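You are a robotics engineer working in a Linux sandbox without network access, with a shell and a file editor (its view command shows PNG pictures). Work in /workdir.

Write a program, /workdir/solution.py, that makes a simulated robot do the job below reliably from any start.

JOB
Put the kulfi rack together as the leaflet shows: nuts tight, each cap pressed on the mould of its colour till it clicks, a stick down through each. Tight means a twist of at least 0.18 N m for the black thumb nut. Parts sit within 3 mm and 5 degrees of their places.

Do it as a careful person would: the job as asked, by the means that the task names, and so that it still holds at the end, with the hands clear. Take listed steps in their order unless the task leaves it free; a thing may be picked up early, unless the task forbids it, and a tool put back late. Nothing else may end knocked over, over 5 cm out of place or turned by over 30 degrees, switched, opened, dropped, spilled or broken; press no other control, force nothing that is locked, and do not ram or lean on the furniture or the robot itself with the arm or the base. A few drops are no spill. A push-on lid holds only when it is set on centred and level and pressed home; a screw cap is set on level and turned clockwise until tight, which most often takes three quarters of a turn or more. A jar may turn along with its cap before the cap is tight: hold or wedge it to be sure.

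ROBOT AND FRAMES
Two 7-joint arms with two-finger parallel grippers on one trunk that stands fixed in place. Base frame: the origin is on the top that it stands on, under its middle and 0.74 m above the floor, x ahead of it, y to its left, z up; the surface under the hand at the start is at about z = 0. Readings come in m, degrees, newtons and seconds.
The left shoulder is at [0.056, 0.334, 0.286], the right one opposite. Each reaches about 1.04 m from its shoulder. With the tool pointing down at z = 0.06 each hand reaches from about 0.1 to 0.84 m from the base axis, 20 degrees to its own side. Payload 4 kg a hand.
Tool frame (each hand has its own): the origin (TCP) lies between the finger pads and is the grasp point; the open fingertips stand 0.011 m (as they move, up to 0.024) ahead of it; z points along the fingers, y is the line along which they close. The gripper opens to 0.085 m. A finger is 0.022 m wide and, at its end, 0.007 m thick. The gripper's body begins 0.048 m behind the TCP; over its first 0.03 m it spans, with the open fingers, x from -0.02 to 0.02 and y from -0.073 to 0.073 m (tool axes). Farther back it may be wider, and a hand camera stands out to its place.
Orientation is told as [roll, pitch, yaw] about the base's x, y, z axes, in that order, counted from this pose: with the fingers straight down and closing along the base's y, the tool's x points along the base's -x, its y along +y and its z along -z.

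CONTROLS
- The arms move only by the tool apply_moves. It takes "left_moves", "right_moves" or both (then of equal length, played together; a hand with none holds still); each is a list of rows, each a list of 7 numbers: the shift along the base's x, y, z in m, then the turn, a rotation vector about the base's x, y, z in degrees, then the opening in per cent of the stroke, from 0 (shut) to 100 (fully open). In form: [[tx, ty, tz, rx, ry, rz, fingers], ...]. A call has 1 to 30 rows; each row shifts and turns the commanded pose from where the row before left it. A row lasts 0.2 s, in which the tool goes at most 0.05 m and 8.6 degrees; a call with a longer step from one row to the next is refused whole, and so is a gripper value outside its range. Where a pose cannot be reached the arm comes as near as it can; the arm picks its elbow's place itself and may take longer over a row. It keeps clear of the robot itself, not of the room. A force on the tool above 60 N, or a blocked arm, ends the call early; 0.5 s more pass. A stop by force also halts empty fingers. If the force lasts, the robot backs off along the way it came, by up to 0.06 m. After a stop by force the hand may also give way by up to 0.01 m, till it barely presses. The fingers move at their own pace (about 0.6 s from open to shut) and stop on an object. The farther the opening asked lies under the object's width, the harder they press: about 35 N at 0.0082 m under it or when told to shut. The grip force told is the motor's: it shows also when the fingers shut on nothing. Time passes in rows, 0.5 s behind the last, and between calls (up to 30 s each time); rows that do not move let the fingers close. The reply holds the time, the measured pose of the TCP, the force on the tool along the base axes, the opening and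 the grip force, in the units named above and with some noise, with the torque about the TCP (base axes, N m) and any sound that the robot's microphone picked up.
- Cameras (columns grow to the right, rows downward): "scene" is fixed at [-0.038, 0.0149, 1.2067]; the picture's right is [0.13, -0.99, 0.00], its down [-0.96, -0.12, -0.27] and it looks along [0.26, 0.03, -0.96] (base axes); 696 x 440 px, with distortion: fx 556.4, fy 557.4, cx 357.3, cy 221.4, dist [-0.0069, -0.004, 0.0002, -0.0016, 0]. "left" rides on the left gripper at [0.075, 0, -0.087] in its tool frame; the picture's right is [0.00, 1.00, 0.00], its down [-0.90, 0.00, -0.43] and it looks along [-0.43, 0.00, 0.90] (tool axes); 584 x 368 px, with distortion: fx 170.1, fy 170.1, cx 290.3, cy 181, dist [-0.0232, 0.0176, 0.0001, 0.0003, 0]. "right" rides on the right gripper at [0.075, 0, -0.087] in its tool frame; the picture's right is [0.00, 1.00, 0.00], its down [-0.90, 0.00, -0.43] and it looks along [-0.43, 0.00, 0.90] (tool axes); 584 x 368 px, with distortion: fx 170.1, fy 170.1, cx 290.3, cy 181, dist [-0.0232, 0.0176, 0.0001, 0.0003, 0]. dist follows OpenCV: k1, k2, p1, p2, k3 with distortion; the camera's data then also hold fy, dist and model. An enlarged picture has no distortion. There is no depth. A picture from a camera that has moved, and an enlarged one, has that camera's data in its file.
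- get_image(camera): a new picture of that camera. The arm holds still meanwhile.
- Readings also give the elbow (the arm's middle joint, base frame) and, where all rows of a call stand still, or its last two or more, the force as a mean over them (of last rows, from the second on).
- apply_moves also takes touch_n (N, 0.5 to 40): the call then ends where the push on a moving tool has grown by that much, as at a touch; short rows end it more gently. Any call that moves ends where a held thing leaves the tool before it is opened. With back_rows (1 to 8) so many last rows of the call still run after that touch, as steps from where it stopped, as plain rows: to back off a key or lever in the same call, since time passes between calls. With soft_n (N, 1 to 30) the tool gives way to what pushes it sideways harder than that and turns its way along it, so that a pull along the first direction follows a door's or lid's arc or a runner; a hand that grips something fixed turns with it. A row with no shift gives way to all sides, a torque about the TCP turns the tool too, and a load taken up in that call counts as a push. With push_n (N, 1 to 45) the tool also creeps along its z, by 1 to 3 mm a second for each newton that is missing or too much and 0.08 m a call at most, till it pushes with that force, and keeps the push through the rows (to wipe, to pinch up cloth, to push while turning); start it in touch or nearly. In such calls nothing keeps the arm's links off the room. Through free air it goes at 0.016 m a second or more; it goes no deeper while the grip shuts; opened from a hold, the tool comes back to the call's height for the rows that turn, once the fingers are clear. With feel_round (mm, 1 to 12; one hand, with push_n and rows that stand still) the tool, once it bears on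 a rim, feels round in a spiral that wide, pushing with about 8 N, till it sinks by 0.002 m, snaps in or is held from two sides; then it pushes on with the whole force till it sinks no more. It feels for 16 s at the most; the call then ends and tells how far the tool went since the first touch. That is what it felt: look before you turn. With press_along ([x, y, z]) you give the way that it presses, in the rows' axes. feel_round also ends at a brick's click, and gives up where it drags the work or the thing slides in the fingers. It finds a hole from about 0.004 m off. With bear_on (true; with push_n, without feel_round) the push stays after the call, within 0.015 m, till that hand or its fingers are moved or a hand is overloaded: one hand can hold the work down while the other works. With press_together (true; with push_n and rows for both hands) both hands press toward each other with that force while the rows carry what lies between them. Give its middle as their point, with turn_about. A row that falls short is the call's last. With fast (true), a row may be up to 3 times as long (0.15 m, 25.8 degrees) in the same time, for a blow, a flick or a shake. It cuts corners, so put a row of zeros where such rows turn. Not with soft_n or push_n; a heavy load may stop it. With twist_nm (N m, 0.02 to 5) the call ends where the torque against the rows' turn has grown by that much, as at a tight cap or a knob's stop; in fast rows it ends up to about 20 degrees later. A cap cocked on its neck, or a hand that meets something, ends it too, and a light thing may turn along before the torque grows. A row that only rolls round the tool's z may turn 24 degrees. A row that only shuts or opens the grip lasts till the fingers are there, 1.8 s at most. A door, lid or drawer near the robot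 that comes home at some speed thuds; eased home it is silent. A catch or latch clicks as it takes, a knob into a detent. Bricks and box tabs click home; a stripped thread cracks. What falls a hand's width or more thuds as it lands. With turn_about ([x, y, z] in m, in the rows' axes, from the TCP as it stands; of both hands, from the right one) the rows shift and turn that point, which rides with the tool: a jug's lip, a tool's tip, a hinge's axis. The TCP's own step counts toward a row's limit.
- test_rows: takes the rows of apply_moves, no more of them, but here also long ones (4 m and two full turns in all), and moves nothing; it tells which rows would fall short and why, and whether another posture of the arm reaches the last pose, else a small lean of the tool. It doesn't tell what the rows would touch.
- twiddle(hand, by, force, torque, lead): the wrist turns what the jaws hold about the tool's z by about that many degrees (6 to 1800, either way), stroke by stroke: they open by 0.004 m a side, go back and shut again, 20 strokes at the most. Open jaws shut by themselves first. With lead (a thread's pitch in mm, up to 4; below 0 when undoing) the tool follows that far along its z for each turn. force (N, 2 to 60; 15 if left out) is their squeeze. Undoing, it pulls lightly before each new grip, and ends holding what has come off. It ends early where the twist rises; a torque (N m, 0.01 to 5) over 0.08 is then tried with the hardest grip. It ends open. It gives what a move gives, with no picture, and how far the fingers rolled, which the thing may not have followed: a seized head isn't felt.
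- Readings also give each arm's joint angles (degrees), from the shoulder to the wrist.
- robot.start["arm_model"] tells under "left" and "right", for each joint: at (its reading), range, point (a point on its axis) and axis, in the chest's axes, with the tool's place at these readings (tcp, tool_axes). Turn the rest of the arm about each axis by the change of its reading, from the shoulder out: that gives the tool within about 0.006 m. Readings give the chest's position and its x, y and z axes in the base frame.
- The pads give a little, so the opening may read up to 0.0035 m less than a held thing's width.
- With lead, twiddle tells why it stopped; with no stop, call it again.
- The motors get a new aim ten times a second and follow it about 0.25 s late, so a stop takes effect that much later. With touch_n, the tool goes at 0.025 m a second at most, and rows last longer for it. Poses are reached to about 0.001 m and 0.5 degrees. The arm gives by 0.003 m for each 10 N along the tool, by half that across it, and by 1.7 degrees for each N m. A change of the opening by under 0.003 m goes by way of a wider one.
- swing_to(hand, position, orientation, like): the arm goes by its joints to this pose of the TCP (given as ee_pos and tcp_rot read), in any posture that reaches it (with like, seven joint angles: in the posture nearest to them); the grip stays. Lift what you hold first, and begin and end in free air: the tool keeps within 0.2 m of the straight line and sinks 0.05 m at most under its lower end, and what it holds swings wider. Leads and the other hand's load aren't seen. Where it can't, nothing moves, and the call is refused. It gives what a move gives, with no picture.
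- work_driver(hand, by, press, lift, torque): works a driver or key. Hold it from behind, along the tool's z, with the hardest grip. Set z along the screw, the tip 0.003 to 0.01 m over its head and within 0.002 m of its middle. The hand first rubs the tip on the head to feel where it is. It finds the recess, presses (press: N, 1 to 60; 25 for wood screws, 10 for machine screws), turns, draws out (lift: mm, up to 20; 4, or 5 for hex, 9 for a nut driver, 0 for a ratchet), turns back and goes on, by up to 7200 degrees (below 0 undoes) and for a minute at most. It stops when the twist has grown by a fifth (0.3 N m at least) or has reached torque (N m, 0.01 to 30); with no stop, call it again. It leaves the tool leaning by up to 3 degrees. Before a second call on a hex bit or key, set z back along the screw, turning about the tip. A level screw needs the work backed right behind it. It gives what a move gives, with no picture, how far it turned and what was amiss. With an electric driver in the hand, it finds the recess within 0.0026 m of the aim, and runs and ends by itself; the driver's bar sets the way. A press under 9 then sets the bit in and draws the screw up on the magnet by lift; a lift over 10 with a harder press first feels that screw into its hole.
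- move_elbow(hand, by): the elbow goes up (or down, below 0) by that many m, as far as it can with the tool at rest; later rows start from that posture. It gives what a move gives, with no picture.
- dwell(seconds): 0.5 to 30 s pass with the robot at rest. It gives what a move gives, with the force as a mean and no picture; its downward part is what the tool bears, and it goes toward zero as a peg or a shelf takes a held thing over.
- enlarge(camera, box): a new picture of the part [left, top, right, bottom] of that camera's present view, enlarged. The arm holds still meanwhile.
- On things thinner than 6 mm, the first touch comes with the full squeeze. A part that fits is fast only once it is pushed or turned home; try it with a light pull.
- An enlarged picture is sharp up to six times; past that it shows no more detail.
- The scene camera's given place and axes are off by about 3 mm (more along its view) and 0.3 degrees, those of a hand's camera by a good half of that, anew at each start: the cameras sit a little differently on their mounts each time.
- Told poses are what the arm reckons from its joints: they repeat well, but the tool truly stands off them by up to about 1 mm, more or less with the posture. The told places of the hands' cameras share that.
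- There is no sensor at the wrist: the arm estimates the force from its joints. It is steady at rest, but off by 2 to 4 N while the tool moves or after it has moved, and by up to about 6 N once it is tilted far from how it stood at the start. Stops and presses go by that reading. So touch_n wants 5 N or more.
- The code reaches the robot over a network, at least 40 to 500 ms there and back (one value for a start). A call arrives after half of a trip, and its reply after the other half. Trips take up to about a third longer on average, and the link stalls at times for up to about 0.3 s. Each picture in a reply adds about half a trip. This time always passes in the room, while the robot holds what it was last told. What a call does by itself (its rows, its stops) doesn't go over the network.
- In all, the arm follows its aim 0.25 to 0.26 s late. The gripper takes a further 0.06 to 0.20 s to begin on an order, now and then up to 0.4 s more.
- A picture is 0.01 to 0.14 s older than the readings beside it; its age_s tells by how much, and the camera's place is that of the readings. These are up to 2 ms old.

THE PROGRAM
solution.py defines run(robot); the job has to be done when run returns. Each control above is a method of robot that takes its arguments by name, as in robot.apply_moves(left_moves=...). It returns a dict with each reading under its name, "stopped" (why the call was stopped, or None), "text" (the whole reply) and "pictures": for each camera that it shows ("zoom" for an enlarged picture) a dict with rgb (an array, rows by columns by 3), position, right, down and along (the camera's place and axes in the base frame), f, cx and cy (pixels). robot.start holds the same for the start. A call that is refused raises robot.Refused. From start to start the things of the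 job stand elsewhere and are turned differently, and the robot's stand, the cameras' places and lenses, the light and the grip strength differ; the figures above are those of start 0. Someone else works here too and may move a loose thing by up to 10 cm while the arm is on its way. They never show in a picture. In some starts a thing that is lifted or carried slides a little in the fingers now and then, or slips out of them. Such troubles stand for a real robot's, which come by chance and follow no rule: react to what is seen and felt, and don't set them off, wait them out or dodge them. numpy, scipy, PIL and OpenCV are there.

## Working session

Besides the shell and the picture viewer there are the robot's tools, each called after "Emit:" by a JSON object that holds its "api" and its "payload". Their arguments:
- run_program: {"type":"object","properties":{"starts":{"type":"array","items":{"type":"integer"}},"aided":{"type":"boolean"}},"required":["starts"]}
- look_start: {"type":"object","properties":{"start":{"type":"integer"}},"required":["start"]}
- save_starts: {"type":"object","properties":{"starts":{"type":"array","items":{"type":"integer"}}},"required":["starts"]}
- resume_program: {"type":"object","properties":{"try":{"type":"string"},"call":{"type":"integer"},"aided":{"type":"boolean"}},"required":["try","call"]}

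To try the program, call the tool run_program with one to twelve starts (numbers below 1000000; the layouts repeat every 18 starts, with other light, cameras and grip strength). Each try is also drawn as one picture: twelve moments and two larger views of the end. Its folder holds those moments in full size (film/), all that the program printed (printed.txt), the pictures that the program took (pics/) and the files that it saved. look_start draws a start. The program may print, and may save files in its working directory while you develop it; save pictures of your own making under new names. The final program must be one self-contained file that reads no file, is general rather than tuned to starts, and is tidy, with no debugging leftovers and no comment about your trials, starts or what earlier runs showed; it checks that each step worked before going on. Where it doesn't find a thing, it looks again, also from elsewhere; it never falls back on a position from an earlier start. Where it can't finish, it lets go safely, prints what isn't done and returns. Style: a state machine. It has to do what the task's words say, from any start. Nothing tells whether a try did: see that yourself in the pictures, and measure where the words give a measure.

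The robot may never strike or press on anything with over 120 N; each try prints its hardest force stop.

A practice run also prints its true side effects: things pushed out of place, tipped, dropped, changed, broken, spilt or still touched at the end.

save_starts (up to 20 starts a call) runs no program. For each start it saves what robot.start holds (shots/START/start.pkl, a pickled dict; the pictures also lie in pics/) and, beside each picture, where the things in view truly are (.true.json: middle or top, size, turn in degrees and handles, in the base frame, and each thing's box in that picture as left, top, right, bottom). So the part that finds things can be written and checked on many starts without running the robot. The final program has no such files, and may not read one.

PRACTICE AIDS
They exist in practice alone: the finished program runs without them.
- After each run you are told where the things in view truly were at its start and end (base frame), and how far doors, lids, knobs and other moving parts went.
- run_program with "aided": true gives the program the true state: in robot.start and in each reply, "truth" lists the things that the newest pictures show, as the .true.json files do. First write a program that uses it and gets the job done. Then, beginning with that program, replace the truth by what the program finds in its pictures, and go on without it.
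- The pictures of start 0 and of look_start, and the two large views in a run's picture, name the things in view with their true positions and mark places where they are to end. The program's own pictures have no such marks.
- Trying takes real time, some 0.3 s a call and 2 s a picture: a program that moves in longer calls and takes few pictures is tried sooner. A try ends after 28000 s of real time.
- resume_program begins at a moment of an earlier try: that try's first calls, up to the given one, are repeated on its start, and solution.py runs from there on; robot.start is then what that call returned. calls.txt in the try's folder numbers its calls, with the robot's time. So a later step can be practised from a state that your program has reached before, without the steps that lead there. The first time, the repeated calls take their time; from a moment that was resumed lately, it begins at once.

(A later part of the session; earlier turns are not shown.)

```bash
cd /workdir && cat src/10_base.py src/20_shapes.py src/25_body.py
```

```text
"""Puts the kulfi rack together: guide, thumb nuts, moulds, caps and sticks, in the leaflet's order.

Lengths are in metres and angles in degrees. Every part's frame has its origin in the middle of its
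foot and z along its axis; the rack's x runs along its row of moulds.
"""
from dataclasses import dataclass, field
from enum import Enum, auto
from functools import cached_property, lru_cache
from itertools import product

import cv2
import numpy as np
from scipy.spatial import ConvexHull, KDTree
from scipy.spatial.transform import Rotation

# ---------------------------------------------------------------------------------------------- frames

X, Y, Z = np.eye(3)


def norm(v):
    return np.linalg.norm(v, axis=-1)


def unit(v):
    return v / np.maximum(norm(v), 1e-12)[..., None]


def turn(vector):
    """The rotation matrix of a rotation vector."""
    return Rotation.from_rotvec(vector, degrees=True).as_matrix()


def turn_vector(matrix):
    return Rotation.from_matrix(matrix).as_rotvec(degrees=True)


def angle_between(a, b):
    return np.degrees(np.arctan2(norm(np.cross(a, b)), np.dot(a, b)))


def turn_onto(a, b):
    """The least rotation that takes direction a to direction b."""
    axis = np.cross(a, b)
    return turn((unit(axis) if norm(axis) > 1e-9 else X) * angle_between(a, b))


def heading(v):
    return np.degrees(np.arctan2(v[1], v[0]))


def wrap(angle, period=360):
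    return (angle + period / 2) % period - period / 2


class Pose:
    """A rigid frame: origin p, and axes in the columns of R."""

    def __init__(self, p=(0, 0, 0), R=np.eye(3)):
        self.p, self.R = np.array(p, float), np.array(R, float)

    def __matmul__(self, other):
        return Pose(self.p + self.R @ other.p, self.R @ other.R)

    def __call__(self, points):
        return np.asarray(points) @ self.R.T + self.p

    def local(self, points):
        return (np.asarray(points) - self.p) @ self.R

    def shifted(self, by):
        return Pose(self.p + by, self.R)

    def at_height(self, z):
        return Pose([self.p[0], self.p[1], z], self.R)

    @property
    def inverse(self):
        return Pose(-self.p @ self.R, self.R.T)

    @property
    def axis(self):
        return self.R[:, 2]

    @property
    def tilt(self):
        return angle_between(self.axis, Z)

    @property
    def yaw(self):
        return np.degrees(np.arctan2(-self.R[0, 1], self.R[1, 1]))


def flat(x, y, z=0.0, yaw=0.0):
    return Pose([x, y, z], turn(Z * yaw))


def hand_axes(yaw, lean=0.0):
    """Tool axes for fingers pointing down, leaning about their closing line; above 0 the camera is on top."""
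    return turn(Z * yaw) @ turn(Y * (180 + lean))


# ---------------------------------------------------------------------------------------------- shapes

MM = 0.001
COLOURS = ("pink", "green", "orange", "blue")


def ring(radius, z, x=0.0):
    """A level circle, anticlockwise from above; like all outlines it is given in millimetres."""
    a = np.linspace(0, 2 * np.pi, 48, endpoint=False)
    return np.c_[x + radius * np.cos(a), radius * np.sin(a), np.full(len(a), z)] * MM


def oblong(half_x, half_y, z, x=0.0, y=0.0, corner=0.0):
    arcs = ring(corner, z)[::4 if corner else 12]
    signs = np.repeat([(1, 1, 0), (-1, 1, 0), (-1, -1, 0), (1, -1, 0)], len(arcs) // 4, axis=0)
    return arcs + (signs * (half_x, half_y, 0) + (x, y, 0)) * MM


def block(half_x, half_y, bottom, top, **place):
    return [oblong(half_x, half_y, z, **place) for z in (bottom, top)]


def dashes(loop, spacing):
    """Evenly spread short pieces of a closed line, each as its two ends."""
    closed = np.vstack([loop, loop[:1]])
    run = np.r_[0, np.cumsum(norm(np.diff(closed, axis=0)))]
    count = max(8, int(run[-1] / spacing))
    at = (np.arange(count)[:, None] + (0.3, 0.7)) * run[-1] / count
    return np.stack([np.interp(at, run, closed[:, k]) for k in range(3)], axis=-1)


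@dataclass(frozen=True)
class Hold:
    """A stretch of a part's axis that the fingers may close on."""
    low: float
    high: float
    width: float
    bite: float        # how far below its top the fingertips go
    lean: float = 180  # how far the hand may lean from the axis


@dataclass(eq=False)
class Shape:
    """Convex solids, each a stack of level outlines, and the edges that a camera can find on them."""
    solids: list
    lines: list = field(default_factory=list)  # edges on its upper faces
    grain: float = 2 * MM                      # the size of the details that a search goes by
    period: int = 0                            # the turn about z after which it looks the same; 0 if round
    holds: tuple = ()
    tilts: tuple = (0,)                        # the tilts at which it can rest

    @cached_property
    def corners(self):
        return np.vstack([np.vstack(solid) for solid in self.solids])

    @cached_property
    def middle(self):
        return Z * self.corners[:, 2].max() / 2

    @cached_property
    def radius(self):
        return norm(self.corners - self.middle).max()

    @cached_property
    def faces(self):
        hulls = [ConvexHull(np.vstack([loop[::max(1, len(loop) // 16)] for loop in solid])) for solid in self.solids]
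        return [np.unique(hull.equations.round(6), axis=0) for hull in hulls]

    @cached_property
    def marks(self):
        return np.vstack([np.zeros((0, 2, 3))] + [dashes(line, self.grain) for line in self.lines])

    @cached_property
    def skin(self):
        """Points all over its sides, for keeping clear of it."""
        loops = list(self.lines)
        for solid in self.solids:
            for lower, upper in zip(solid, solid[1:]):
                loops += list(np.linspace(lower, upper, 2 + int(norm(upper - lower).max() / (4 * self.grain))))
        return np.vstack([dashes(loop, 2 * self.grain).mean(axis=1) for loop in loops])

    def resting(self, x, y, floor, yaw=0.0, tilt=0.0):
        """Its pose with its middle over x, y and its lowest point on the floor."""
        R = turn(Z * yaw) @ turn(Y * tilt)
        return Pose([x, y, 0] - R @ self.middle, R).at_height(floor - (self.corners @ R[2]).min())


POSTS = (-125, 125)
SOCKETS = (-87, -29, 29, 87)
TRAY_FLOOR = 4 * MM
STICK_HOLES = [Pose([x * MM, 12 * MM, TRAY_FLOOR]) for x in (-110, -70, -30, 10)]  # in the brown tray's block

BASE = Shape(
    [block(140, 42, 0, 8)]
    + [[ring(r, low, x), ring(r, high, x)] for x in POSTS for r, low, high in ((6, 8, 49), (3, 49, 62.5))],
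    [oblong(138.6, 40.5, 8)] + [line for x in SOCKETS for line in (ring(15.1, 8, x), ring(17.4, 12, x)[::-1])]
    + [ring(r, z, x) for x in POSTS for r, z in ((6, 49), (2, 62.5))],
    grain=3 * MM, period=180)
GUIDE = Shape(
    [block(137, 28, 0, 4)],
    [oblong(137, 28, 4)] + [ring(20.55, 4, x)[::-1] for x in SOCKETS] + [ring(3.65, 4, x)[::-1] for x in POSTS],
    grain=3 * MM, period=180, holds=(Hold(0, 4 * MM, 56 * MM, 8 * MM, 35),))
NUT = Shape(
    [[ring(12.6, 6), ring(12.6, 17), ring(11.6, 18)], [ring(7, 0), ring(7, 6)]],
    holds=(Hold(6 * MM, 18 * MM, 25.5 * MM, 10 * MM),), tilts=(0, 90, 180))
MOULD = Shape(
    [[ring(14.2, 0), ring(22.1, 60)], [ring(22.8, 60), ring(22.8, 69.5), ring(22.3, 70)]], [ring(20.8, 70)[::-1]],
    holds=(Hold(60 * MM, 70 * MM, 45.5 * MM, 16 * MM),), tilts=(0, 82, 180))
CAP = Shape(
    [[ring(26.3, 0), ring(26.3, 10.5), ring(24.8, 12)], [ring(9, 12), ring(9, 24)]],
    holds=(Hold(12 * MM, 24 * MM, 18 * MM, 10 * MM, 45), Hold(0, 12 * MM, 53 * MM, 10 * MM)),
    tilts=(0, 90, 143, 180))
STICK = Shape(
    [[ring(2.5, 0), ring(2.5, 130)]],
    holds=(Hold(100 * MM, 130 * MM, 5 * MM, 22 * MM),), tilts=(0, 90))
RACK = Shape(
    BASE.solids + [block(137, 28, 49, 53)], BASE.lines + [line + Z * 49 * MM for line in GUIDE.lines],
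    grain=3 * MM, period=180)
BLACK_TRAY = Shape(
    [block(140, 95, 0, 3)], [oblong(125, 79, 12, corner=20)], grain=3 * MM, period=180)
BROWN_TRAY = Shape(
    [block(145, 95, 0, 3), block(78, 14, 4, 34, x=-50, y=13)] + [block(4, 26, 4, 19, x=x, y=-64) for x in (-58, 58)],
    [oblong(130, 79, 12, corner=20), oblong(78, 14, 34, x=-50, y=13)[::-1]], grain=3 * MM, period=360)
LEAFLET = Shape(
    [[oblong(210, 96, 0), oblong(210, 1, 265, y=90)]],
    [np.vstack([oblong(210, 1, 265, y=90)[[3, 2]], oblong(210, 96, 0)[[2, 3]]])], grain=6 * MM, period=360)
MOUNTS = Shape(
    [[ring(48, 0), ring(48, 70)], block(86, 30, 70, 105, x=-14), [ring(25, 105, 20), ring(35, 700, 20)]]
    + [[ring(50, z, 60) + Y * y for z in (0, 700)] for y in (-0.33, 0.33)], grain=4 * MM)


@dataclass(eq=False)
class Thing:
    shape: Shape
    look: str
    pose: Pose = None   # where it was last seen
    found: bool = False  # whether it is believed to be there still

    @property
    def middle(self):
        return self.pose(self.shape.middle)

    def spans(self, point):
        """Whether a point lies over it or under it."""
        return bool(self.pose and np.all(np.abs(self.pose.local(point)[:2]) < self.shape.corners.max(axis=0)[:2]))


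@dataclass(eq=False)
class Seat:
    """A part's place in the rack."""
    name: str
    shape: Shape
    look: str
    place: Pose
    entry: float          # how far above its place the part can first touch the rack
    below: "Seat" = None  # the seat whose part this one rests on, where that is not the rack itself
    part: Thing = None    # the part that has been seen to sit here
    tries: int = 0


def leaflet_seats():
    """The seats in the order of the leaflet's steps."""
    def at(x, z):
        return Pose([x * MM, 0, z * MM])

    guide = Seat("guide", GUIDE, "bright", at(0, 49), 14 * MM)
    nuts = [Seat(f"{end} nut", NUT, "black", at(x, 53), 10 * MM) for end, x in zip(("first", "second"), POSTS)]
    moulds, caps, sticks = [], [], []
    for colour, x in zip(COLOURS, SOCKETS):
        moulds.append(Seat(f"{colour} mould", MOULD, colour, at(x, 8), 45 * MM))
        caps.append(Seat(f"{colour} cap", CAP, colour, at(x, 70), 8 * MM, moulds[-1]))
        sticks.append(Seat(f"stick in the {colour} cap", STICK, "bamboo", at(x, 12), 82 * MM, caps[-1]))
    return [guide] + nuts + moulds + caps + sticks


# ------------------------------------------------------------------------------------- the robot's body

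SIDES = {"left": 1, "right": -1}
STROKE = 0.085
UPPER_ARM, FOREARM, HAND_LENGTH = 0.4208, 0.3143, 0.3095
EYE = Pose([0.075, 0, -0.087], turn(Y * -25.4) @ turn(Z * 90))


def shoulder(side):
    return np.array([0.06, 0.332 * SIDES[side], 0.286])


def arm_links(side, tool):
    """Shoulder, elbow and wrist for a tool pose, with the elbow as high as it goes."""
    span = tool(-Z * HAND_LENGTH) - shoulder(side)
    along = (UPPER_ARM ** 2 - FOREARM ** 2 + span @ span) / (2 * norm(span))
    rise = unit(Z * (span @ span) - span * span[2]) * np.sqrt(max(0, UPPER_ARM ** 2 - along ** 2))
    return shoulder(side) + np.array([0 * span, unit(span) * along + rise, span])


def joint_angles(side, tool):
    upper_arm, forearm = np.diff(arm_links(side, tool), axis=0)
    bearing = heading(upper_arm + forearm)
    plane = turn(Z * bearing)
    first, second = (heading([link[2], link @ plane[:, 0]]) for link in (upper_arm, forearm))
    hand = (plane @ turn(Y * second)).T @ tool.R
    swivel, roll = heading(hand[:, 2]), -heading(hand[2])
    sign = SIDES[side]
    return np.array([-sign * bearing, first, 0, second - first, sign * swivel, angle_between(hand[2], Z), sign * roll])


WRIST_X, WRIST_Y, HEIGHT, ROLL = range(4)


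def stance_of(side, tool):
    """A tool pose as the arm takes it: the wrist's x and y, the tool's height, and its roll and tilt on the arm."""
    wrist = tool(-Z * HAND_LENGTH)
    R = turn(-Z * heading(wrist - shoulder(side))) @ tool.R
    tilt = turn_onto(-Z, R[:, 2])
    return np.r_[wrist[:2], tool.p[2], Pose(R=tilt.T @ R).yaw % 360, turn_vector(tilt)]


def pose_of(side, stance):
    R = turn(Z * heading(stance[:3] - shoulder(side))) @ turn(stance[4:]) @ hand_axes(stance[ROLL])
    return Pose(stance[:3] + R[:, 2] * HAND_LENGTH, R).at_height(stance[HEIGHT])


def rest_pose(side):
    return pose_of(side, np.array([0.22, 0.68 * SIDES[side], 0.25, 180, 0, 0, 0]))


def fingertip(width):
    """How far the fingertips stand ahead of the TCP at an opening."""
    link = 0.05715
    return np.sqrt(link ** 2 - (width / 2 - 0.0055) ** 2) - 0.0326


def hand_boxes(width):
    """The hand as boxes in the tool frame: their lower and upper corners, and a padding round each."""
    gap, tip = width / 2 / MM, fingertip(width) / MM
    finger = [((-8, gap, tip - 38), (8, gap + 7.5, tip)),
              ((-11, gap, tip - 38), (11, gap + 7.5, tip - 3)),
              ((-11, gap, tip - 45), (11, gap + 15, tip - 15)),
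              ((-20, gap, tip - 60), (20, gap + 32, tip - 36)),
              ((-20, min(gap, 25), -85), (20, max(68.5, gap + 31), tip - 55))]
    other_finger = [((x0, -y1, z0), (x1, -y0, z1)) for (x0, y0, z0), (x1, y1, z1) in finger]
    palm = ((-20, -40, -78), (20, 40, -42))
    fittings = [((-55, -20, -116), (104, 20, -74)), ((0, -45, -155), (85, 45, -132))]
    wrist = ((0, 0, -310), (0, 0, -115))
    boxes = np.array(finger + other_finger + [palm] + fittings + [wrist]) * MM
    return boxes[:, 0], boxes[:, 1], np.r_[np.zeros(len(boxes) - 1), 45 * MM]


@lru_cache
def pads(width):
    """The finger pads as a shape in the tool frame."""
    gap, tip = width / 2 / MM, fingertip(width) / MM
    profile = [(11, 14)] + [(6 + 5 * np.cos(a), 5 - 5 * np.sin(a)) for a in np.linspace(0, np.pi / 2, 7)]
    return Shape([[oblong(half, 3.27, tip - back, y=side * (gap + 3.27)) for half, back in profile] for side in (-1, 1)],
                 grain=MM)


def tool_pose(readings, side):
    R = Rotation.from_euler("xyz", readings[side + "_tcp_rot"], degrees=True).as_matrix()
    return Pose(readings[side + "_ee_pos"], R @ hand_axes(0))


def robot_solids(readings, camera):
    """Clouds of points whose hulls cover what the robot hides from one of its cameras."""
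    ball = unit(np.array([step for step in product((-1, 0, 1), repeat=3) if any(step)], float)) * 0.052
    for side in SIDES:
        tool = tool_pose(readings, side)
        joints = [shoulder(side) * (1, 1, 0.15), shoulder(side), readings[side + "_elbow"], tool(-Z * HAND_LENGTH)]
        if side != camera:
            joints.append(tool(-Z * 0.115))
        for start, end in zip(joints, joints[1:]):
            yield (np.linspace(start, end, 12)[:, None] + ball).reshape(-1, 3)
        for low, high, _ in zip(*hand_boxes(readings[side + "_width"])):
            if side != camera or low[2] > EYE.p[2]:
                yield tool(list(product(*zip(low - MM, high + MM))))
```

```bash
cd /workdir && cat src/30_vision.py src/40_table.py
```

```text
# ---------------------------------------------------------------------------------------------- vision

# Each look's hue in degrees, its tolerance, and the range of saturation over which it sets in.
HUES = {"pink": (-8, 30, 0.15, 0.4), "orange": (65, 24, 0.35, 0.7), "green": (160, 38, 0.2, 0.42),
        "blue": (232, 30, 0.3, 0.6), "bamboo": (78, 22, 0.1, 0.3)}
AREA = np.array([[-0.08, -0.88], [0.76, 0.88]])
PAD_DEPTH = 0.115  # how far the finger pads, on which a hand's camera is trued, are ahead of it


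def level(value, knee):
    """Rises from 0 toward 1 and is half way at the knee."""
    value = np.maximum(value, 0)
    return value / (value + knee)


class View:
    """An undistorted picture with its camera's pose."""

    def __init__(self, picture, side, correction, covers=()):
        self.side = side
        self.rgb = np.float32(picture["rgb"]) / 255
        axes = Rotation.from_matrix(np.transpose([picture[k] for k in ("right", "down", "along")])).as_matrix()
        self.camera = correction @ Pose(picture["position"], axes)
        self.f, self.centre = picture["f"], np.array([picture["cx"], picture["cy"]])
        self.clear = self.without(np.pad(np.ones_like(self.rgb[3:-3, 3:-3, 0]), 3), covers)
        self.cache = {}

    def without(self, mask, solids):
        """The mask, less what these clouds of points cover."""
        mask = mask.copy()
        for points in solids:
            points = points[self.depth(points) > 0.02]
            if len(points):
                cv2.fillConvexPoly(mask, cv2.convexHull(np.int32(self.project(points).round())), 0)
        return mask

    def depth(self, points):
        return (points - self.camera.p) @ self.camera.axis

    def project(self, points):
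        local = self.camera.local(points)
        return local[..., :2] / np.maximum(local[..., 2:], MM) * self.f + self.centre

    @staticmethod
    def read(image, pixels):
        return cv2.remap(image, np.float32(pixels).clip(-9, 9999), None, cv2.INTER_LINEAR)

    def shows(self, points):
        return (self.read(self.clear, self.project(points)[None])[0] > 0.9) & (self.depth(points) > 0.02)

    @cached_property
    def logs(self):
        return np.log(cv2.GaussianBlur(self.rgb, (0, 0), 0.7) + 0.04)

    def likeness(self, look):
        """A picture that is high where a thing of that look shows, by about 1 over its surroundings."""
        if look not in self.cache:
            r, g, b = cv2.split(self.logs)
            if look in HUES:
                hue, tolerance, dull, strong = HUES[look]
                saturation, angle = cv2.cartToPolar((r - g) * 0.707, (r + g - 2 * b) * 0.408, angleInDegrees=True)
                self.cache[look] = (np.clip((saturation - dull) / (strong - dull), 0, 1)
                                    * np.clip(2 - 2 * np.abs(wrap(angle - hue)) / tolerance, 0, 1)
                                    * (0.4 + np.exp(cv2.max(cv2.max(r, g), b))))
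            else:
                self.cache[look] = {"bright": g, "dark": -g, "black": 2 * np.clip(b - r, -0.3, 0.15) - g}[look]
        return self.cache[look]

    def slopes(self, look, blur):
        """The gradients, across and down, of the three colours and the likeness."""
        key = look, max(0, round(np.log2(blur / 0.8)))
        if key not in self.cache:
            sigma = 0.8 * 2 ** key[1]
            smooth = cv2.GaussianBlur(np.dstack([self.rgb, self.likeness(look)]), (0, 0), sigma)
            self.cache[key] = [cv2.Sobel(smooth, -1, *order, ksize=1, scale=1.5 * sigma) for order in ((1, 0), (0, 1))]
        return self.cache[key]

    def edge_at(self, look, blur, pixels, outward):
        """Across each row's outward direction: the contrast, how clean an edge it is, and how the likeness drops."""
        across, down = (self.read(image, pixels) for image in self.slopes(look, blur))
        nx, ny = np.float32(outward.T)[:, :, None, None]
        normal, along = across * nx + down * ny, across * ny - down * nx
        contrast = norm(normal[..., :3])
        return contrast, level(contrast - 1.5 * norm(along[..., :3]), 0.02), level(-normal[..., 3], 0.05)


def ray_hits(faces, eye, points, beyond):
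    """Which of the rays from the eye to the points, drawn out to `beyond` times their length, pass through a solid."""
    slope = (points - eye) @ faces[:, :3].T + 1e-12
    crossing = -(faces[:, :3] @ eye + faces[:, 3] + 0.2 * MM) / slope
    return np.where(slope < 0, crossing, 0).max(axis=1) < np.where(slope > 0, crossing, beyond).min(axis=1)


def marks_from(eye, shape):
    """The dashes of a shape's lines that show from a point of its frame; the look lies to the left of each."""
    hidden = [ray_hits(faces, eye, shape.marks.mean(axis=1), 1) for faces in shape.faces]
    return shape.marks[~np.any(hidden, axis=0)]


def silhouette_from(eye, shape):
    """The dashes along a round shape's silhouette; flat shapes go by their lines alone."""
    found = [np.zeros((0, 2, 3))]
    sight = Pose(eye, turn_onto(Z, shape.middle - eye))
    for k, solid in enumerate([] if shape.period else map(np.vstack, shape.solids)):
        local = sight.local(solid)
        rim = cv2.convexHull(np.float32(local[:, :2] / local[:, 2:]), clockwise=True, returnPoints=False)
        pieces = dashes(solid[rim.ravel()], shape.grain / 2)
        for faces in shape.faces[:k] + shape.faces[k + 1:]:
            pieces = pieces[~ray_hits(faces, eye, pieces.mean(axis=1), 2)]
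        found.append(pieces)
    return np.vstack(found)


def visible_edges(thing, pose, views, others):
    """For each view that shows some: the points on the thing's edges, and their outward directions in the picture."""
    for view in views:
        eye = pose.local(view.camera.p)
        pieces = pose(np.vstack([marks_from(eye, thing.shape), silhouette_from(eye, thing.shape)]))
        pieces = pieces[view.shows(pieces.mean(axis=1))] if len(pieces) else pieces
        sight = unit(pose(thing.shape.middle) - view.camera.p)
        for other in others:
            if norm(np.cross(other.middle - view.camera.p, sight)) < other.shape.radius + thing.shape.radius:
                for faces in other.shape.faces:
                    local = other.pose.local(pieces.mean(axis=1))
                    pieces = pieces[~ray_hits(faces, other.pose.local(view.camera.p), local, 1)]
        if len(pieces) >= 10:
            along = unit(np.diff(view.project(pieces), axis=1)[:, 0])
            yield view, pieces.mean(axis=1), along[:, ::-1] * (-1, 1)


def pixel_rates(view, points, frame):
    """How the points' pixels move with a shift (per metre) or a turn (per degree) on the frame's axes."""
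    motions = list(frame.R.T) + [np.radians(np.cross(axis, points - frame.p)) for axis in frame.R.T]
    return np.stack([view.project(points + 1e-5 * m) - view.project(points) for m in motions], axis=-1) * 1e5


@dataclass
class Match:
    pose: Pose
    support: float = 0.0  # from 0 to 1: how well the pictures bear out the edges that should show
    shown: int = 0        # how many points on its edges should show


def fit(thing, start, views, shift, swing, others=(), frame=None):
    """Lays a thing's edges on those in the pictures; it may shift (mm) and swing (degrees) so far on the frame's axes."""
    frame = frame or Pose(start(thing.shape.middle))
    slack = np.r_[np.multiply(shift, MM), swing] + 1e-6

    def moved(by):
        return frame @ Pose(by[:3], turn(by[3:6])) @ frame.inverse @ start

    sweep = slack * np.repeat([1, np.radians(thing.shape.radius) / 2], 3)
    step = 0.7 * MM
    while np.prod(2 * np.round(sweep / step) + 1) > 1500:
        step *= 1.15
    counts = np.round(sweep / step).astype(int)
    trials = np.array(list(product(*(range(-n, n + 1) for n in counts)))) / np.maximum(counts, 1)
    scores = np.zeros(len(trials))
    for view, points, outward in visible_edges(thing, start, views, others):
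        points, outward = (values[::1 + len(values) // 80] for values in (points, outward))
        pixels = view.project(points)[:, None] + (pixel_rates(view, points, frame) @ (trials * slack).T).swapaxes(1, 2)
        scale = view.f / view.depth(points).mean()
        _, clean, drop = view.edge_at(thing.look, 0.4 * step * scale, pixels, outward)
        scores += (clean * (0.3 + 0.7 * drop)).sum(axis=0)

    # Each hand's camera may also be turned a little on its mount: two more unknowns for each.
    change = np.r_[slack * trials[np.argmax(scores * (1 - 0.03 * norm(trials) ** 2))], np.zeros(4)]
    firmness = np.diag(9 / np.r_[slack, np.full(4, 0.8)] ** 2)
    for tolerance in np.geomspace(max(step, 1.5 * MM), 0.3 * MM, 4):
        peaks = [edge_peaks(thing.look, tolerance, frame, change, *seen)
                 for seen in visible_edges(thing, moved(change), views, others)]
        if not peaks:
            return Match(start)
        rates, offsets, strengths = map(np.concatenate, zip(*peaks))
        rows = np.arange(len(rates))
        for _ in range(8):
            pull = strengths * np.exp(-0.5 * (offsets - (rates @ change)[:, None]) ** 2)
            best = pull.argmax(axis=1)
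            weighted = rates.T * pull[rows, best] * 40 / len(rows)
            change = np.linalg.solve(weighted @ rates + firmness, weighted @ offsets[rows, best])
    return Match(moved(change), pull[rows, best].sum() / (len(rows) + 10), len(rows))


def edge_peaks(look, tolerance, frame, change, view, points, outward):
    """The edges beside each point: how the point moves across them, their offsets (in tolerances) and strengths."""
    depth = view.depth(points)
    width = max(1.0, tolerance * view.f / depth.mean())
    swivel = outward * (np.radians(view.f) * (1 - PAD_DEPTH / depth))[:, None]
    rates = np.hstack([np.einsum("ni,nik->nk", outward, pixel_rates(view, points, frame))]
                      + [swivel * (side == view.side) for side in SIDES]) / width
    offsets = np.linspace(-3, 3, 19) + (rates[:, 6:] @ change[6:])[:, None]
    pixels = view.project(points)[:, None] + outward[:, None] * offsets[..., None] * width
    contrast, clean, drop = view.edge_at(look, width / 3, pixels, outward)
    drop = cv2.dilate(drop, np.ones((1, 1 + 2 * int(1 + 5 / width)), np.uint8))  # colour is less sharp than brightness
    before, here, after = contrast[:, :-2], contrast[:, 1:-1], contrast[:, 2:]
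    crest = (here > before) & (here >= after)
    between = crest * (after - before) / np.maximum(4 * here - 2 * before - 2 * after, 1e-9) / 3
    return (rates, offsets[:, 1:-1] + between + (rates[:, :6] @ change[:6])[:, None],
            (clean * (0.3 + 0.7 * drop))[:, 1:-1] * crest)


def plan_view(views, masks, look, z, cell):
    """The views' likeness, laid together on a level plane; its rows run along x and its columns along y."""
    xs, ys = (np.arange(low, high, cell, dtype=np.float32) for low, high in AREA.T)
    total = np.zeros((len(xs), len(ys), 2), np.float32)
    for view, mask in zip(views, masks):
        lens = np.array([[view.f, 0, view.centre[0]], [0, view.f, view.centre[1]], [0, 0, 1]])
        plane = np.c_[Y * cell, X * cell, np.r_[AREA[0], z] - view.camera.p]
        layers = cv2.GaussianBlur(np.dstack([view.likeness(look) * mask, mask]), (0, 0),
                                  0.4 * cell * view.f / view.camera.p[2])
        laid = cv2.warpPerspective(layers, lens @ view.camera.R.T @ plane, (len(ys), len(xs)),
                                   flags=cv2.INTER_LINEAR | cv2.WARP_INVERSE_MAP)
        dx, dy, dz = (np.float32(a - b) for a, b in zip((xs[:, None], ys, z), view.camera.p))
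        ahead = dx * view.camera.axis[0] + dy * view.camera.axis[1] + dz * view.camera.axis[2] > 0
        total += laid * (ahead / (dx ** 2 + dy ** 2 + dz ** 2))[..., None]
    return np.where(total[..., 1] > 0.1, total[..., 0] / np.maximum(total[..., 1], 0.1), np.nan)


def search(thing, tilt, floor, views, others, count):
    """The likeliest poses, at most `count`, of a thing that rests at this tilt anywhere on the table."""
    shape, cell = thing.shape, thing.shape.grain
    rest = shape.resting(0, 0, floor, 0, tilt)
    pieces = rest((marks_from if shape.period else silhouette_from)(rest.local(Z * 5), shape))
    pieces = pieces[np.linspace(0, len(pieces) - 1, 48 if shape.period else 24).astype(int)]
    points, outward = pieces.mean(axis=1), unit(np.cross(pieces[:, 1] - pieces[:, 0], Z))
    heights = np.round(points[:, 2] / (2 * cell)) * 2 * cell
    margin = int(shape.radius / cell) + 3
    covers = [other.pose(np.vstack([dashes(loop, 4 * MM)[:, 0] for loop in solid]))
              for other in others for solid in other.shape.solids if other.pose(solid[-1])[:, 2].max() > floor + 0.01]
    masks = [view.without(view.clear, covers) for view in views]
    maps = {z: np.pad(plan_view(views, masks, thing.look, z, cell), margin, constant_values=np.nan)
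            for z in set(heights)}

    def shifted(z, offset):
        i, j = np.round(offset[:2] / cell).astype(int)
        return maps[z][margin + i:i - margin, margin + j:j - margin]

    span = 360 if 0 < tilt < 180 else shape.period
    best = best_yaw = np.zeros_like(shifted(heights[0], np.zeros(2)))
    for yaw in np.linspace(0, span, 1 + int(np.radians(span) * shape.radius / (2 * cell)), endpoint=False):
        R, score = turn(Z * yaw), np.zeros_like(best)
        for z, point, out in zip(heights, points @ R.T, outward @ R.T * 1.3 * cell):
            drop = np.clip(shifted(z, point - out) - shifted(z, point + out), -0.4, 0.4)
            score += cv2.patchNaNs(drop, 0)
        best_yaw, best = np.where(score > best, yaw, best_yaw), np.maximum(score, best)
    poses = []
    while len(poses) < count and best.max() > 0.05 * len(points):
        i, j = np.unravel_index(best.argmax(), best.shape)
        poses.append(shape.resting(*(AREA[0] + (i * cell, j * cell)), floor, best_yaw[i, j], tilt))
        cv2.circle(best, (int(j), int(i)), 9, 0, -1)
    return poses


# ------------------------------------------------------------------------------------ what stands where

SEEN, FOUND = 0.3, 0.38  # the support that a thing needs where it is expected, and anywhere else


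def merit(match):
    """A match's support, less a little where it has the thing fallen over."""
    return match.support - 0.08 * (match.pose.tilt > 20)


def follow_up(thing, start, views, others=(), reach=8):
    """Fits a resting thing near a pose, keeping its height and tilt nearly as they are."""
    if thing.shape is STICK:
        swing = (5, 5, 5)
    elif thing.shape.period and not thing.shape.holds:
        swing = (0.2, 0.2, 3)
    else:
        upright = abs(wrap(start.tilt, 180)) < 1
        swing = (0.3, 0.3, 3 * bool(thing.shape.period)) if upright else (6, 6, 10)
    return fit(thing, start, views, (reach, reach, 3 if thing.shape.period else 1), swing, others)


def likelier(expected, free):
    """The match that keeps to what was expected, unless the freer one is clearly better."""
    return free if free.support > expected.support + 0.06 else expected


def sits(part, goal):
    """Whether a part is in its place, all along its length."""
    ends = np.array([X * x * MM for x in POSTS]) if part.shape is GUIDE else part.shape.middle[None]
    misses = norm(part.pose(ends)[:, None] - goal(ends)).min(axis=1)
    return misses.max() < 3 * MM and angle_between(part.pose.axis, goal.axis) < 5


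class Table:
    """The things on the table, as far as the cameras have shown them."""

    def __init__(self):
        self.rack = Thing(BASE, "bright")
        self.trays = [Thing(BLACK_TRAY, "dark"), Thing(BROWN_TRAY, "dark")]
        # The things of one group can be taken for each other, so they are searched for together.
        self.groups = [[Thing(LEAFLET, "bright")], [self.rack, Thing(GUIDE, "bright")], self.trays]
        self.groups += [[Thing(CAP, colour), Thing(MOULD, colour)] for colour in COLOURS]
        self.groups += [[Thing(STICK, "bamboo") for _ in SOCKETS], [Thing(NUT, "black") for _ in POSTS]]
        self.seats = leaflet_seats()

    @property
    def things(self):
        return [thing for group in self.groups for thing in group]

    def others(self, *left_out):
        return [thing for thing in self.things if thing.found and thing not in left_out]

    def fitted(self):
        return [seat.part for seat in self.seats if seat.part]

    def loose_for(self, seat):
        return [t for t in self.things if (t.shape, t.look) == (seat.shape, seat.look) and t not in self.fitted()]

    def floor(self, point):
        """The height of the table, tray or base plate under a point."""
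        for thing, height in [(tray, TRAY_FLOOR) for tray in self.trays] + [(self.rack, 8 * MM)]:
            if thing.spans(point):
                return height
        return 0.0

    def covered(self, point):
        return any(thing.spans(point) for thing in self.things)

    def goal(self, seat):
        """Where the seat's part belongs now."""
        goal = self.rack.pose @ seat.place
        if seat.below:
            bearer = seat.below.part
            goal.p[:2] = bearer.pose(bearer.shape.middle * 2)[:2]
        return goal

    def note(self, thing, pose):
        if thing is self.rack:
            # The base looks the same from both ends: its first socket is taken to be the one on the robot's left.
            if abs(wrap(pose.yaw - (thing.pose.yaw if thing.pose else -100))) > 90:
                pose = pose @ flat(0, 0, yaw=180)
            for part in self.fitted():
                part.pose = pose @ thing.pose.inverse @ part.pose
        thing.pose, thing.found = pose, True

    def join_guide(self, guide):
        """From here on, base and guide are one thing to the cameras."""
        self.rack.shape = RACK
        self.groups = [[thing for thing in group if thing is not guide] for group in self.groups]

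    def track(self, thing, views, start):
        """Measures a thing that should be near a pose, and tells whether it is."""
        others = self.others(thing)
        match = follow_up(thing, start, views, others)
        if thing.shape.holds:
            swing = (1, 4, 4) if thing.shape.period else (12, 12, 12)
            match = likelier(match, fit(thing, start, views, (10, 10, 10), swing, others))
        thing.found = match.support > SEEN
        if thing.found:
            self.note(thing, match.pose)
        return thing.found

    def review(self, views, near=None, held=None):
        """Checks that the loose things are where they were, searches for the missing, and tells if any had gone."""
        gone = False
        for thing in self.others(held, *self.fitted()):
            if near is None or norm((thing.middle - near)[:2]) < 0.15 + thing.shape.radius:
                match = follow_up(thing, thing.pose, views, self.others(thing), reach=6)
                if match.shown * thing.shape.grain > 5 * thing.shape.radius and match.support < 0.7 * SEEN:
                    thing.found, gone = False, True
        for group in self.groups:
            self.locate([thing for thing in group if not thing.found and (thing.pose or near is None)], views)
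        return gone

    def guesses(self, thing, views):
        """Rough poses at which a thing may be; one that was seen before and is lost may also have fallen over."""
        shape, tray = thing.shape, self.trays[1]
        if shape is STICK and tray.found:
            yield from (tray.pose @ hole for hole in STICK_HOLES)
        floors = [0.02 if shape is GUIDE else 0.0]
        if thing.pose and shape.holds:
            floors.append(0.053)
        for tilt, floor in product(shape.tilts if thing.pose else (0,), floors):
            for pose in search(thing, tilt, floor, views, self.others(), 8 if shape is NUT else 3):
                if shape.holds and not floor:
                    pose = pose.shifted(Z * self.floor(pose(shape.middle)))
                yield pose
                if shape.period == 360:
                    yield pose @ flat(0, 0, yaw=180)

    def locate(self, missing, views):
        """Searches the views for these things; the best match is taken first."""
        offers = [(thing.shape, follow_up(thing, pose, views, self.others()))
                  for thing in {thing.shape: thing for thing in missing}.values()
                  for pose in self.guesses(thing, views)]
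        for shape, match in sorted(offers, key=lambda offer: -merit(offer[1])):
            takers = [thing for thing in missing if thing.shape is shape and not thing.found]
            if takers and merit(match) > FOUND and self.vacant(takers[0], match.pose):
                self.note(takers[0], match.pose)

    def vacant(self, thing, pose):
        """Whether no other thing of that look is known to be at this place."""
        room = 0.012 if thing.shape is STICK else thing.shape.radius * (0.5 if thing.shape.period else 1.2)
        return all(norm(other.middle - pose(thing.shape.middle)) > room
                   for other in self.others(thing) if other.look == thing.look)
```

```bash
cd /workdir && cat src/50_space.py src/55_plan.py src/60_arm.py
```

```text
# ------------------------------------------------------------------------------------ ways for the arms

ROLLS = (38, 322)    # the rolls that the wrist takes without the elbow swinging aside
TRAVEL_HEIGHT = 0.1  # over every loose part but the sticks
LIFT = 0.06
NEAREST_WALL, SHELF_DEPTH, SHELF_HEIGHT = 0.65, 0.32, 0.665
OPEN_BY = 16 * MM    # how much wider than a part the fingers are as they come and go


def box_corners(low, high):
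    return np.where(np.array(list(product((0, 1), repeat=3)))[:, None], high, low)


def sweep(side, start, end):
    """Tool poses, half a row apart, from one stance to another."""
    rough = [pose_of(side, stance) for stance in np.linspace(start, end, 5)]
    count = int(4 * max(rows_needed(a, b) for a, b in zip(rough, rough[1:])) + 0.99)
    return [pose_of(side, stance) for stance in np.linspace(start, end, 2 * count + 1)[1:]]


def offset(a, b):
    """The shift and the turn from one pose to another."""
    return np.r_[b.p - a.p, turn_vector(b.R @ a.R.T)]


def rows_needed(a, b, step=0.045):
    return max(norm(offset(a, b).reshape(2, 3)) / (step, 8.2))


class Space:
    """The room that an arm has, with its fingers at an opening and maybe a part in them."""

    def __init__(self, table, side, opening, left_out=(), load=None):
        things = table.others(*left_out)
        self.side = side
        self.points = np.vstack([MOUNTS.skin] + [thing.pose(thing.shape.skin) for thing in things])
        self.tall = self.points[(self.points[:, 2] > 0.1) & (norm((self.points - shoulder(side))[:, :2]) > 0.07)][::4]
        self.wall = max(NEAREST_WALL, self.points[:, 0].max() + 0.03)
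        self.bodies = [(Pose(), *hand_boxes(opening))]
        if load:
            shape, grip = load
            self.bodies.append((grip, shape.corners.min(axis=0)[None], shape.corners.max(axis=0)[None], np.zeros(1)))

    def extent(self, tool, direction):
        """How far the hand and its load reach in a direction."""
        return max(((tool @ frame)(box_corners(low, high)) @ direction + padding).max()
                   for frame, low, high, padding in self.bodies)

    def above(self, tool, entry=0.0):
        """The pose over this one at which ways begin and end."""
        return tool.shifted(Z * max(LIFT, entry + 0.025, TRAVEL_HEIGHT + self.extent(tool, -Z)))

    def gap(self, tool):
        """How near the hand and its load come to anything but the table; gaps over 0.03 m count as that."""
        near = self.points[self.points[:, 2] > -self.extent(tool, -Z) - 0.03]
        gap = min(0.03, self.wall - 0.01 - self.extent(tool, X))
        for frame, lows, highs, paddings in self.bodies:
            local = (tool @ frame).local(near)
            local = local[np.all((local > lows.min(axis=0) - 0.075) & (local < highs.max(axis=0) + 0.03), axis=1)]
            outside = np.maximum(lows[:, None] - local, local - highs[:, None]).clip(0)
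            gap = (norm(outside) - paddings[:, None]).min(initial=gap)
        return gap

    def reaches(self, tool):
        """Whether the arm can hold this pose with its links clear of the shelf, the wall and all else."""
        joints = arm_links(self.side, tool)
        span, bend = joints[2] - joints[0], angle_between(joints[2] - joints[1], tool.axis)
        if not (0.262 < norm(span) < 0.715 and norm(span[:2]) > 0.17 and bend < 112):
            return False
        links = np.linspace(joints[:-1], joints[1:], 10).reshape(-1, 3)
        to_shelf = norm(((self.wall - SHELF_DEPTH, SHELF_HEIGHT) - links[:, ::2]).clip(0))
        return min(to_shelf.min(), self.wall - links[:, 0].max(), norm(self.tall[:, None] - links).min() - 0.01) > 0.06

    def cost(self, tool):
        """How awkward it is to come straight down to this pose; infinite where that can't be done."""
        stance, above = stance_of(self.side, tool), tool.shifted(Z * LIFT)
        if not (ROLLS[0] < stance[ROLL] < ROLLS[1] and self.extent(tool, -Z) < 0
                and self.reaches(tool) and self.reaches(above) and abs(joint_angles(self.side, tool)[6]) < 145
                and self.gap(tool) > 0.5 * MM):
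            return np.inf
        room = min(self.gap(tool.shifted(Z * rise)) for rise in np.linspace(10 * MM, LIFT, 3))
        if room < 2 * MM:
            return np.inf
        strain = np.interp(norm(tool(-Z * HAND_LENGTH) - shoulder(self.side)), (0.26, 0.29, 0.5, 0.72), (1.5, 0, 0, 2))
        return (180 - tool.tilt) / 10 + abs(stance[ROLL] - 180) / 150 + max(0, 5 - room / (2 * MM)) + strain

    def free_arc(self, tool):
        """How far the tool can roll clockwise from this pose."""
        arc, roll = 0, stance_of(self.side, tool)[ROLL]
        while roll - arc - 15 > ROLLS[0] and self.gap(tool @ flat(0, 0, yaw=arc + 15)) > 4 * MM:
            arc += 15
        return arc

    def route(self, start, goal):
        """A clear way that goes up, across and down, as legs of tool poses; None if there is none."""
        ends = np.array([stance_of(self.side, tool) for tool in (start, goal)])
        lowest = TRAVEL_HEIGHT + max(tool.p[2] + self.extent(tool, -Z) for tool in (start, goal))

        def passable(tool):
            away = min(norm((tool.p - end.p)[:2]) + MM * norm(offset(tool, end)[3:]) for end in (start, goal))
            return self.reaches(tool) and self.gap(tool) > min(0.02, 0.25 * away)

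        @lru_cache
        def leg(a, b):
            tools = sweep(self.side, a, b)
            return tools[1::2] if all(map(passable, tools[2::5] + tools)) else None

        lanes, rises = (None, 0.3, 0.25, 0.36), (0, 0.025, 0.055, 0.09, 0.13, 0.19)
        for lane, rise, level_way in product(lanes, rises, (False, True)):
            tops = ends.copy()
            tops[:, HEIGHT] = lowest + rise if level_way else np.maximum(ends[:, HEIGHT], lowest + rise)
            in_lane = tops.copy()
            in_lane[:, WRIST_X] = lane or tops[:, WRIST_X]
            stances = [tuple(stance) for stance in (ends[0], tops[0], *in_lane, tops[1], ends[1])]
            if all(leg(*stances[k:k + 2]) is not None for k in (0, 4, 1, 3, 2)):
                return [leg(a, b) for a, b in zip(stances, stances[1:]) if leg(a, b)]
        return None


# ---------------------------------------------------------------------------------------- grasp planning

LEANS = sorted(range(-175, 181, 5), key=abs)


def grip_on(hold, lean):
    """A part's pose in the tool frame, for a hand that leans so far from the part's axis."""
    R = hand_axes(0, lean)
    pad_corner = (5 + 6 * abs(R[0, 2]) + 4 * abs(R[2, 2])) * MM
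    height = hold.high - hold.bite + pad_corner if abs(lean) <= 60 else (hold.low + hold.high) / 2
    return Pose(Z * height - R[:, 2] * (fingertip(hold.width) - 9 * MM), R).inverse


def hand_poses(shape, pose, grip):
    """The tool poses that hold a part at a pose with the fingers closing level."""
    if not shape.period:
        pose = Pose(pose.p, turn(Z * heading(pose.axis)) @ turn(Y * pose.tilt))
    spins = (0, 180) if shape.period or abs(wrap(pose.tilt, 180)) > 15 else range(0, 360, 15)
    tools = [pose @ flat(0, 0, yaw=spin) @ grip.inverse for spin in spins]
    return [tool for tool in tools if tool.tilt > 88]


def hand_pose(shape, pose, grip, like):
    """The tool pose that holds a part at a pose and is turned least from another."""
    if shape.period:
        return min(hand_poses(shape, pose, grip), key=lambda tool: norm(offset(like, tool)[3:]), default=like)
    R = turn_onto(like.R @ grip.axis, pose.axis) @ like.R
    return Pose(pose.p - R @ grip.p, R)


def off_the_floor(tool, width, floor):
    """The tool pose, raised where the fingertips would touch the floor."""
    return tool.shifted(Z * max(0, floor + MM - tool(pads(width).corners)[:, 2].min()))


@dataclass
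class Move:
    """A part's way to its seat or, where it has to be taken anew first, to a free spot on the table."""
    cost: float
    side: str
    part: Thing
    hold: Hold
    grip: Pose
    pick: Pose
    place: Pose
    spot: Pose = None


class Planner:
    """Chooses the arm and the grasp for one part."""

    def __init__(self, table, part, shunned):
        self.table, self.part, self.shape, self.shunned = table, part, part.shape, shunned
        self.spaces = {(side, hold): Space(table, side, hold.width + OPEN_BY, [part])
                       for side in SIDES for hold in part.shape.holds}

    def move_to(self, goal):
        direct = self.best_move(self.part.pose, goal, seating=True)
        if direct:
            return direct
        for tilt, (x, y) in product(self.shape.tilts[:2], self.free_spots()):
            spot = self.shape.resting(x, y, 0, heading(self.part.pose.axis) if tilt else self.part.pose.yaw, tilt)
            move = self.best_move(self.part.pose, spot, seating=False)
            if move and (tilt < self.part.pose.tilt - 30 or self.best_move(spot, goal, seating=True)):
                move.spot = spot
                return move
        return None

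    def free_spots(self):
        """A few places between the arms that are far from everything."""
        grid = np.array(list(product(np.arange(0.14, 0.5, 0.02), np.arange(-0.5, 0.5, 0.02))))
        grid = grid[np.all([norm(grid - shoulder(side)[:2]) > 0.28 for side in SIDES], axis=0)]
        room = np.minimum(KDTree(next(iter(self.spaces.values())).points[:, :2]).query(grid)[0], 0.1)
        room -= 0.05 * np.abs(grid[:, 1]) + [self.table.covered(np.r_[spot, 0]) for spot in grid]
        spots = []
        while len(spots) < 4 and room.max() > 0.02:
            spots.append(grid[room.argmax()])
            room[norm(grid - spots[-1]) < 0.1] = 0
        return spots

    def best_move(self, source, goal, seating):
        screwing = seating and self.shape is NUT
        best = None
        for lean, (side, hold) in product(LEANS[:1] if screwing else LEANS, self.spaces):
            # A hand that leans with its camera on top sees little of a large part.
            extra = 1.5 * self.shape.holds.index(hold) + max(0, lean) * self.shape.radius
            least = extra + (abs(abs(lean) - source.tilt) + abs(abs(lean) - goal.tilt)) / 10
            if abs(lean) > hold.lean or best and least > best.cost:
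                continue
            space, grip = self.spaces[side, hold], grip_on(hold, lean)
            picks = self.ranked(space, [off_the_floor(tool, hold.width, self.table.floor(source.p))
                                        for tool in hand_poses(self.shape, source, grip)])
            places = picks and self.ranked(space, hand_poses(self.shape, goal, grip), screwing)
            moves = [Move(extra + a + b + norm(offset(pick, place)[3:]) / 200, side, self.part, hold, grip, pick, place)
                     for (a, pick), (b, place) in product(picks, places)]
            for move in sorted(moves, key=lambda move: move.cost)[:2]:
                if (not best or move.cost < best.cost) and self.has_way(move):
                    best = move
        return best

    def ranked(self, space, tools, screwing=False):
        """The tool poses that the arm can take, each with its cost."""
        costs = []
        for tool in tools:
            cost = space.cost(tool)
            if cost < np.inf:
                cost += 3 * sum(side == space.side and rows_needed(tool, bad) < 3 for side, bad in self.shunned)
                costs.append((cost + ((285 - space.free_arc(tool)) / 15 if screwing else 0), tool))
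        return costs

    def has_way(self, move):
        laden = Space(self.table, move.side, move.hold.width, [self.part], (self.shape, move.grip))
        start, end = (laden.above(tool) for tool in (move.pick, move.place))
        empty = self.spaces[move.side, move.hold]
        return None not in (laden.route(start, end), empty.route(rest_pose(move.side), empty.above(move.pick)))


# ---------------------------------------------------------------------------------------------- the arms

class Setback(Exception):
    """A step has not worked out; the job goes on from a safe state."""


class Link:
    """Calls the robot, and keeps its newest readings and what it has heard."""

    def __init__(self, robot):
        self.robot = robot
        self.readings = dict(robot.start)
        self.heard = ""

    def call(self, name, **arguments):
        try:
            reply = getattr(self.robot, name)(**arguments)
        except self.robot.Refused as refusal:
            raise Setback(f"{name} was refused: {refusal}") from refusal
        self.readings.update(reply)
        self.heard += str(reply.get("heard") or "")
        return reply


class Arm:
    def __init__(self, link, side):
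        self.link, self.side = link, side
        self.lens = link.robot.start["pictures"][side]
        self.eye_offset = np.zeros(3)  # where the camera truly is, from its told place, on the tool's axes
        self.opening = STROKE

    def reading(self, name):
        return np.array(self.link.readings[f"{self.side}_{name}"])

    @property
    def pose(self):
        return tool_pose(self.link.readings, self.side)

    def holds(self, width):
        return abs(self.reading("width") - width + 0.5 * MM) < 2.5 * MM and self.reading("gripper_force") > 4

    # Rows go from the measured pose, so what the arm falls short of its aim is made up for in the next move.

    def row(self, step=(0,) * 6):
        return [*map(float, step), float(100 * self.opening / STROKE)]

    def rows_along(self, legs, step=0.046):
        """Rows through each leg's poses, with a rest between legs so that no corner is cut."""
        rows, at = [], self.pose
        for leg in legs:
            for pose in leg:
                count = int(0.97 * rows_needed(at, pose, step)) + 1
                rows += [self.row(offset(at, pose) / count)] * count
                at = pose
            rows.append(self.row())
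        return rows[:-1]

    def rows_rolling(self, angle, step=23.5):
        count = int(abs(angle) / step) + 1
        return [self.row(np.r_[0, 0, 0, self.pose.axis * angle / count])] * count

    def rows_opening(self, opening):
        self.opening = np.clip(opening, 0, STROKE)
        return [self.row()]

    def play(self, rows, **guards):
        """Plays the rows and tells whether one of the guards ended them."""
        for first in range(0, len(rows), 30):
            stopped = self.link.call("apply_moves", **{f"{self.side}_moves": rows[first:first + 30]}, **guards)["stopped"]
            if stopped and not (guards and "asked" in stopped or "feel_round" in guards):
                raise Setback(f"the {self.side} arm was stopped: {stopped}")
            if stopped:
                return True
        return False

    def set_fingers(self, opening):
        self.play(self.rows_opening(opening))

    def follow(self, legs):
        """Goes along a way and checks that it has arrived."""
        self.play(self.rows_along(legs))
        if legs and rows_needed(self.pose, legs[-1][-1]) > 0.4:
            raise Setback(f"the {self.side} arm fell short")

    def go(self, pose):
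        self.follow([[pose]])

    def settle(self, pose, tolerance):
        """Goes to a pose and corrects until it is there, sideways, within the tolerance."""
        self.go(pose)
        for _ in range(6):
            error = offset(self.pose, pose)
            if norm(error[:2]) < tolerance and abs(error[2]) < 2 * tolerance and norm(error[3:]) < 0.7 * tolerance / MM:
                return
            self.play([self.row(0.6 * error)])
        if norm(self.pose.p - pose.p) > 2.5 * MM:
            raise Setback(f"the {self.side} arm did not settle")

    def lower(self, height, step):
        """Goes straight down to a height or until it touches; tells how far above that height it ends."""
        self.play(self.rows_along([[self.pose.at_height(height)]], step), touch_n=7)
        return self.pose.p[2] - height

    def swing(self, pose):
        """Goes to a pose by the joints, ending with the elbow up."""
        angles = Rotation.from_matrix(pose.R @ hand_axes(0).T).as_euler("xyz", degrees=True)
        self.link.call("swing_to", hand=self.side, position=pose.p.tolist(), orientation=angles.tolist(),
                       like=joint_angles(self.side, pose).tolist())

    @property
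    def elbow_is_up(self):
        return abs(self.reading("joint angles")[2]) < 60 and norm(
            self.reading("elbow") - arm_links(self.side, self.pose)[1]) < 0.08

    def picture_of(self, points):
        """An enlarged picture that takes in these points, given in the tool frame, as far as the camera can."""
        local = EYE.local(points)
        pixels = local[:, :2] / np.maximum(local[:, 2:], 0.02) * self.lens["f"] + (self.lens["cx"], self.lens["cy"])
        pixels = pixels.clip((70, 0), np.subtract(self.lens["rgb"].shape[1::-1], (70, 30)))
        middle, half = (pixels.max(axis=0) + pixels.min(axis=0)) / 2, np.maximum(np.ptp(pixels, axis=0) / 2, 31)
        box = np.r_[middle - half, middle + half].clip(0, self.lens["rgb"].shape[1::-1] * 2)
        return self.link.call("enlarge", camera=self.side, box=box.tolist())["pictures"]["zoom"]

    def view(self, points=None):
        """A view of these points and a little round them, or of all that lies under the hand."""
        tool = self.pose
        if points is None:
            points = tool([(0.22, -0.29, 0.27), (-0.24, 0.29, 0.27), (0.22, 0.29, 0.27)])
        points = tool.local(points)
        picture = self.picture_of(np.vstack([points + (8 * MM, 8 * MM, 0), points - (8 * MM, 8 * MM, 0)]))
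        return View(picture, self.side, Pose(tool.R @ self.eye_offset), robot_solids(self.link.readings, self.side))

    def true_camera(self):
        """Finds where the camera sits from the look of the open finger pads; tells whether they showed well."""
        shape = pads(float(self.reading("width")))
        views = [View(self.picture_of(np.vstack(pad)), self.side, self.pose.inverse) for pad in shape.solids]
        match = fit(Thing(shape, "dark"), Pose(), views, (6, 6, 6), (0, 0, 0))
        if match.support > SEEN:
            self.eye_offset = -match.pose.p
        return match.support > FOUND
```

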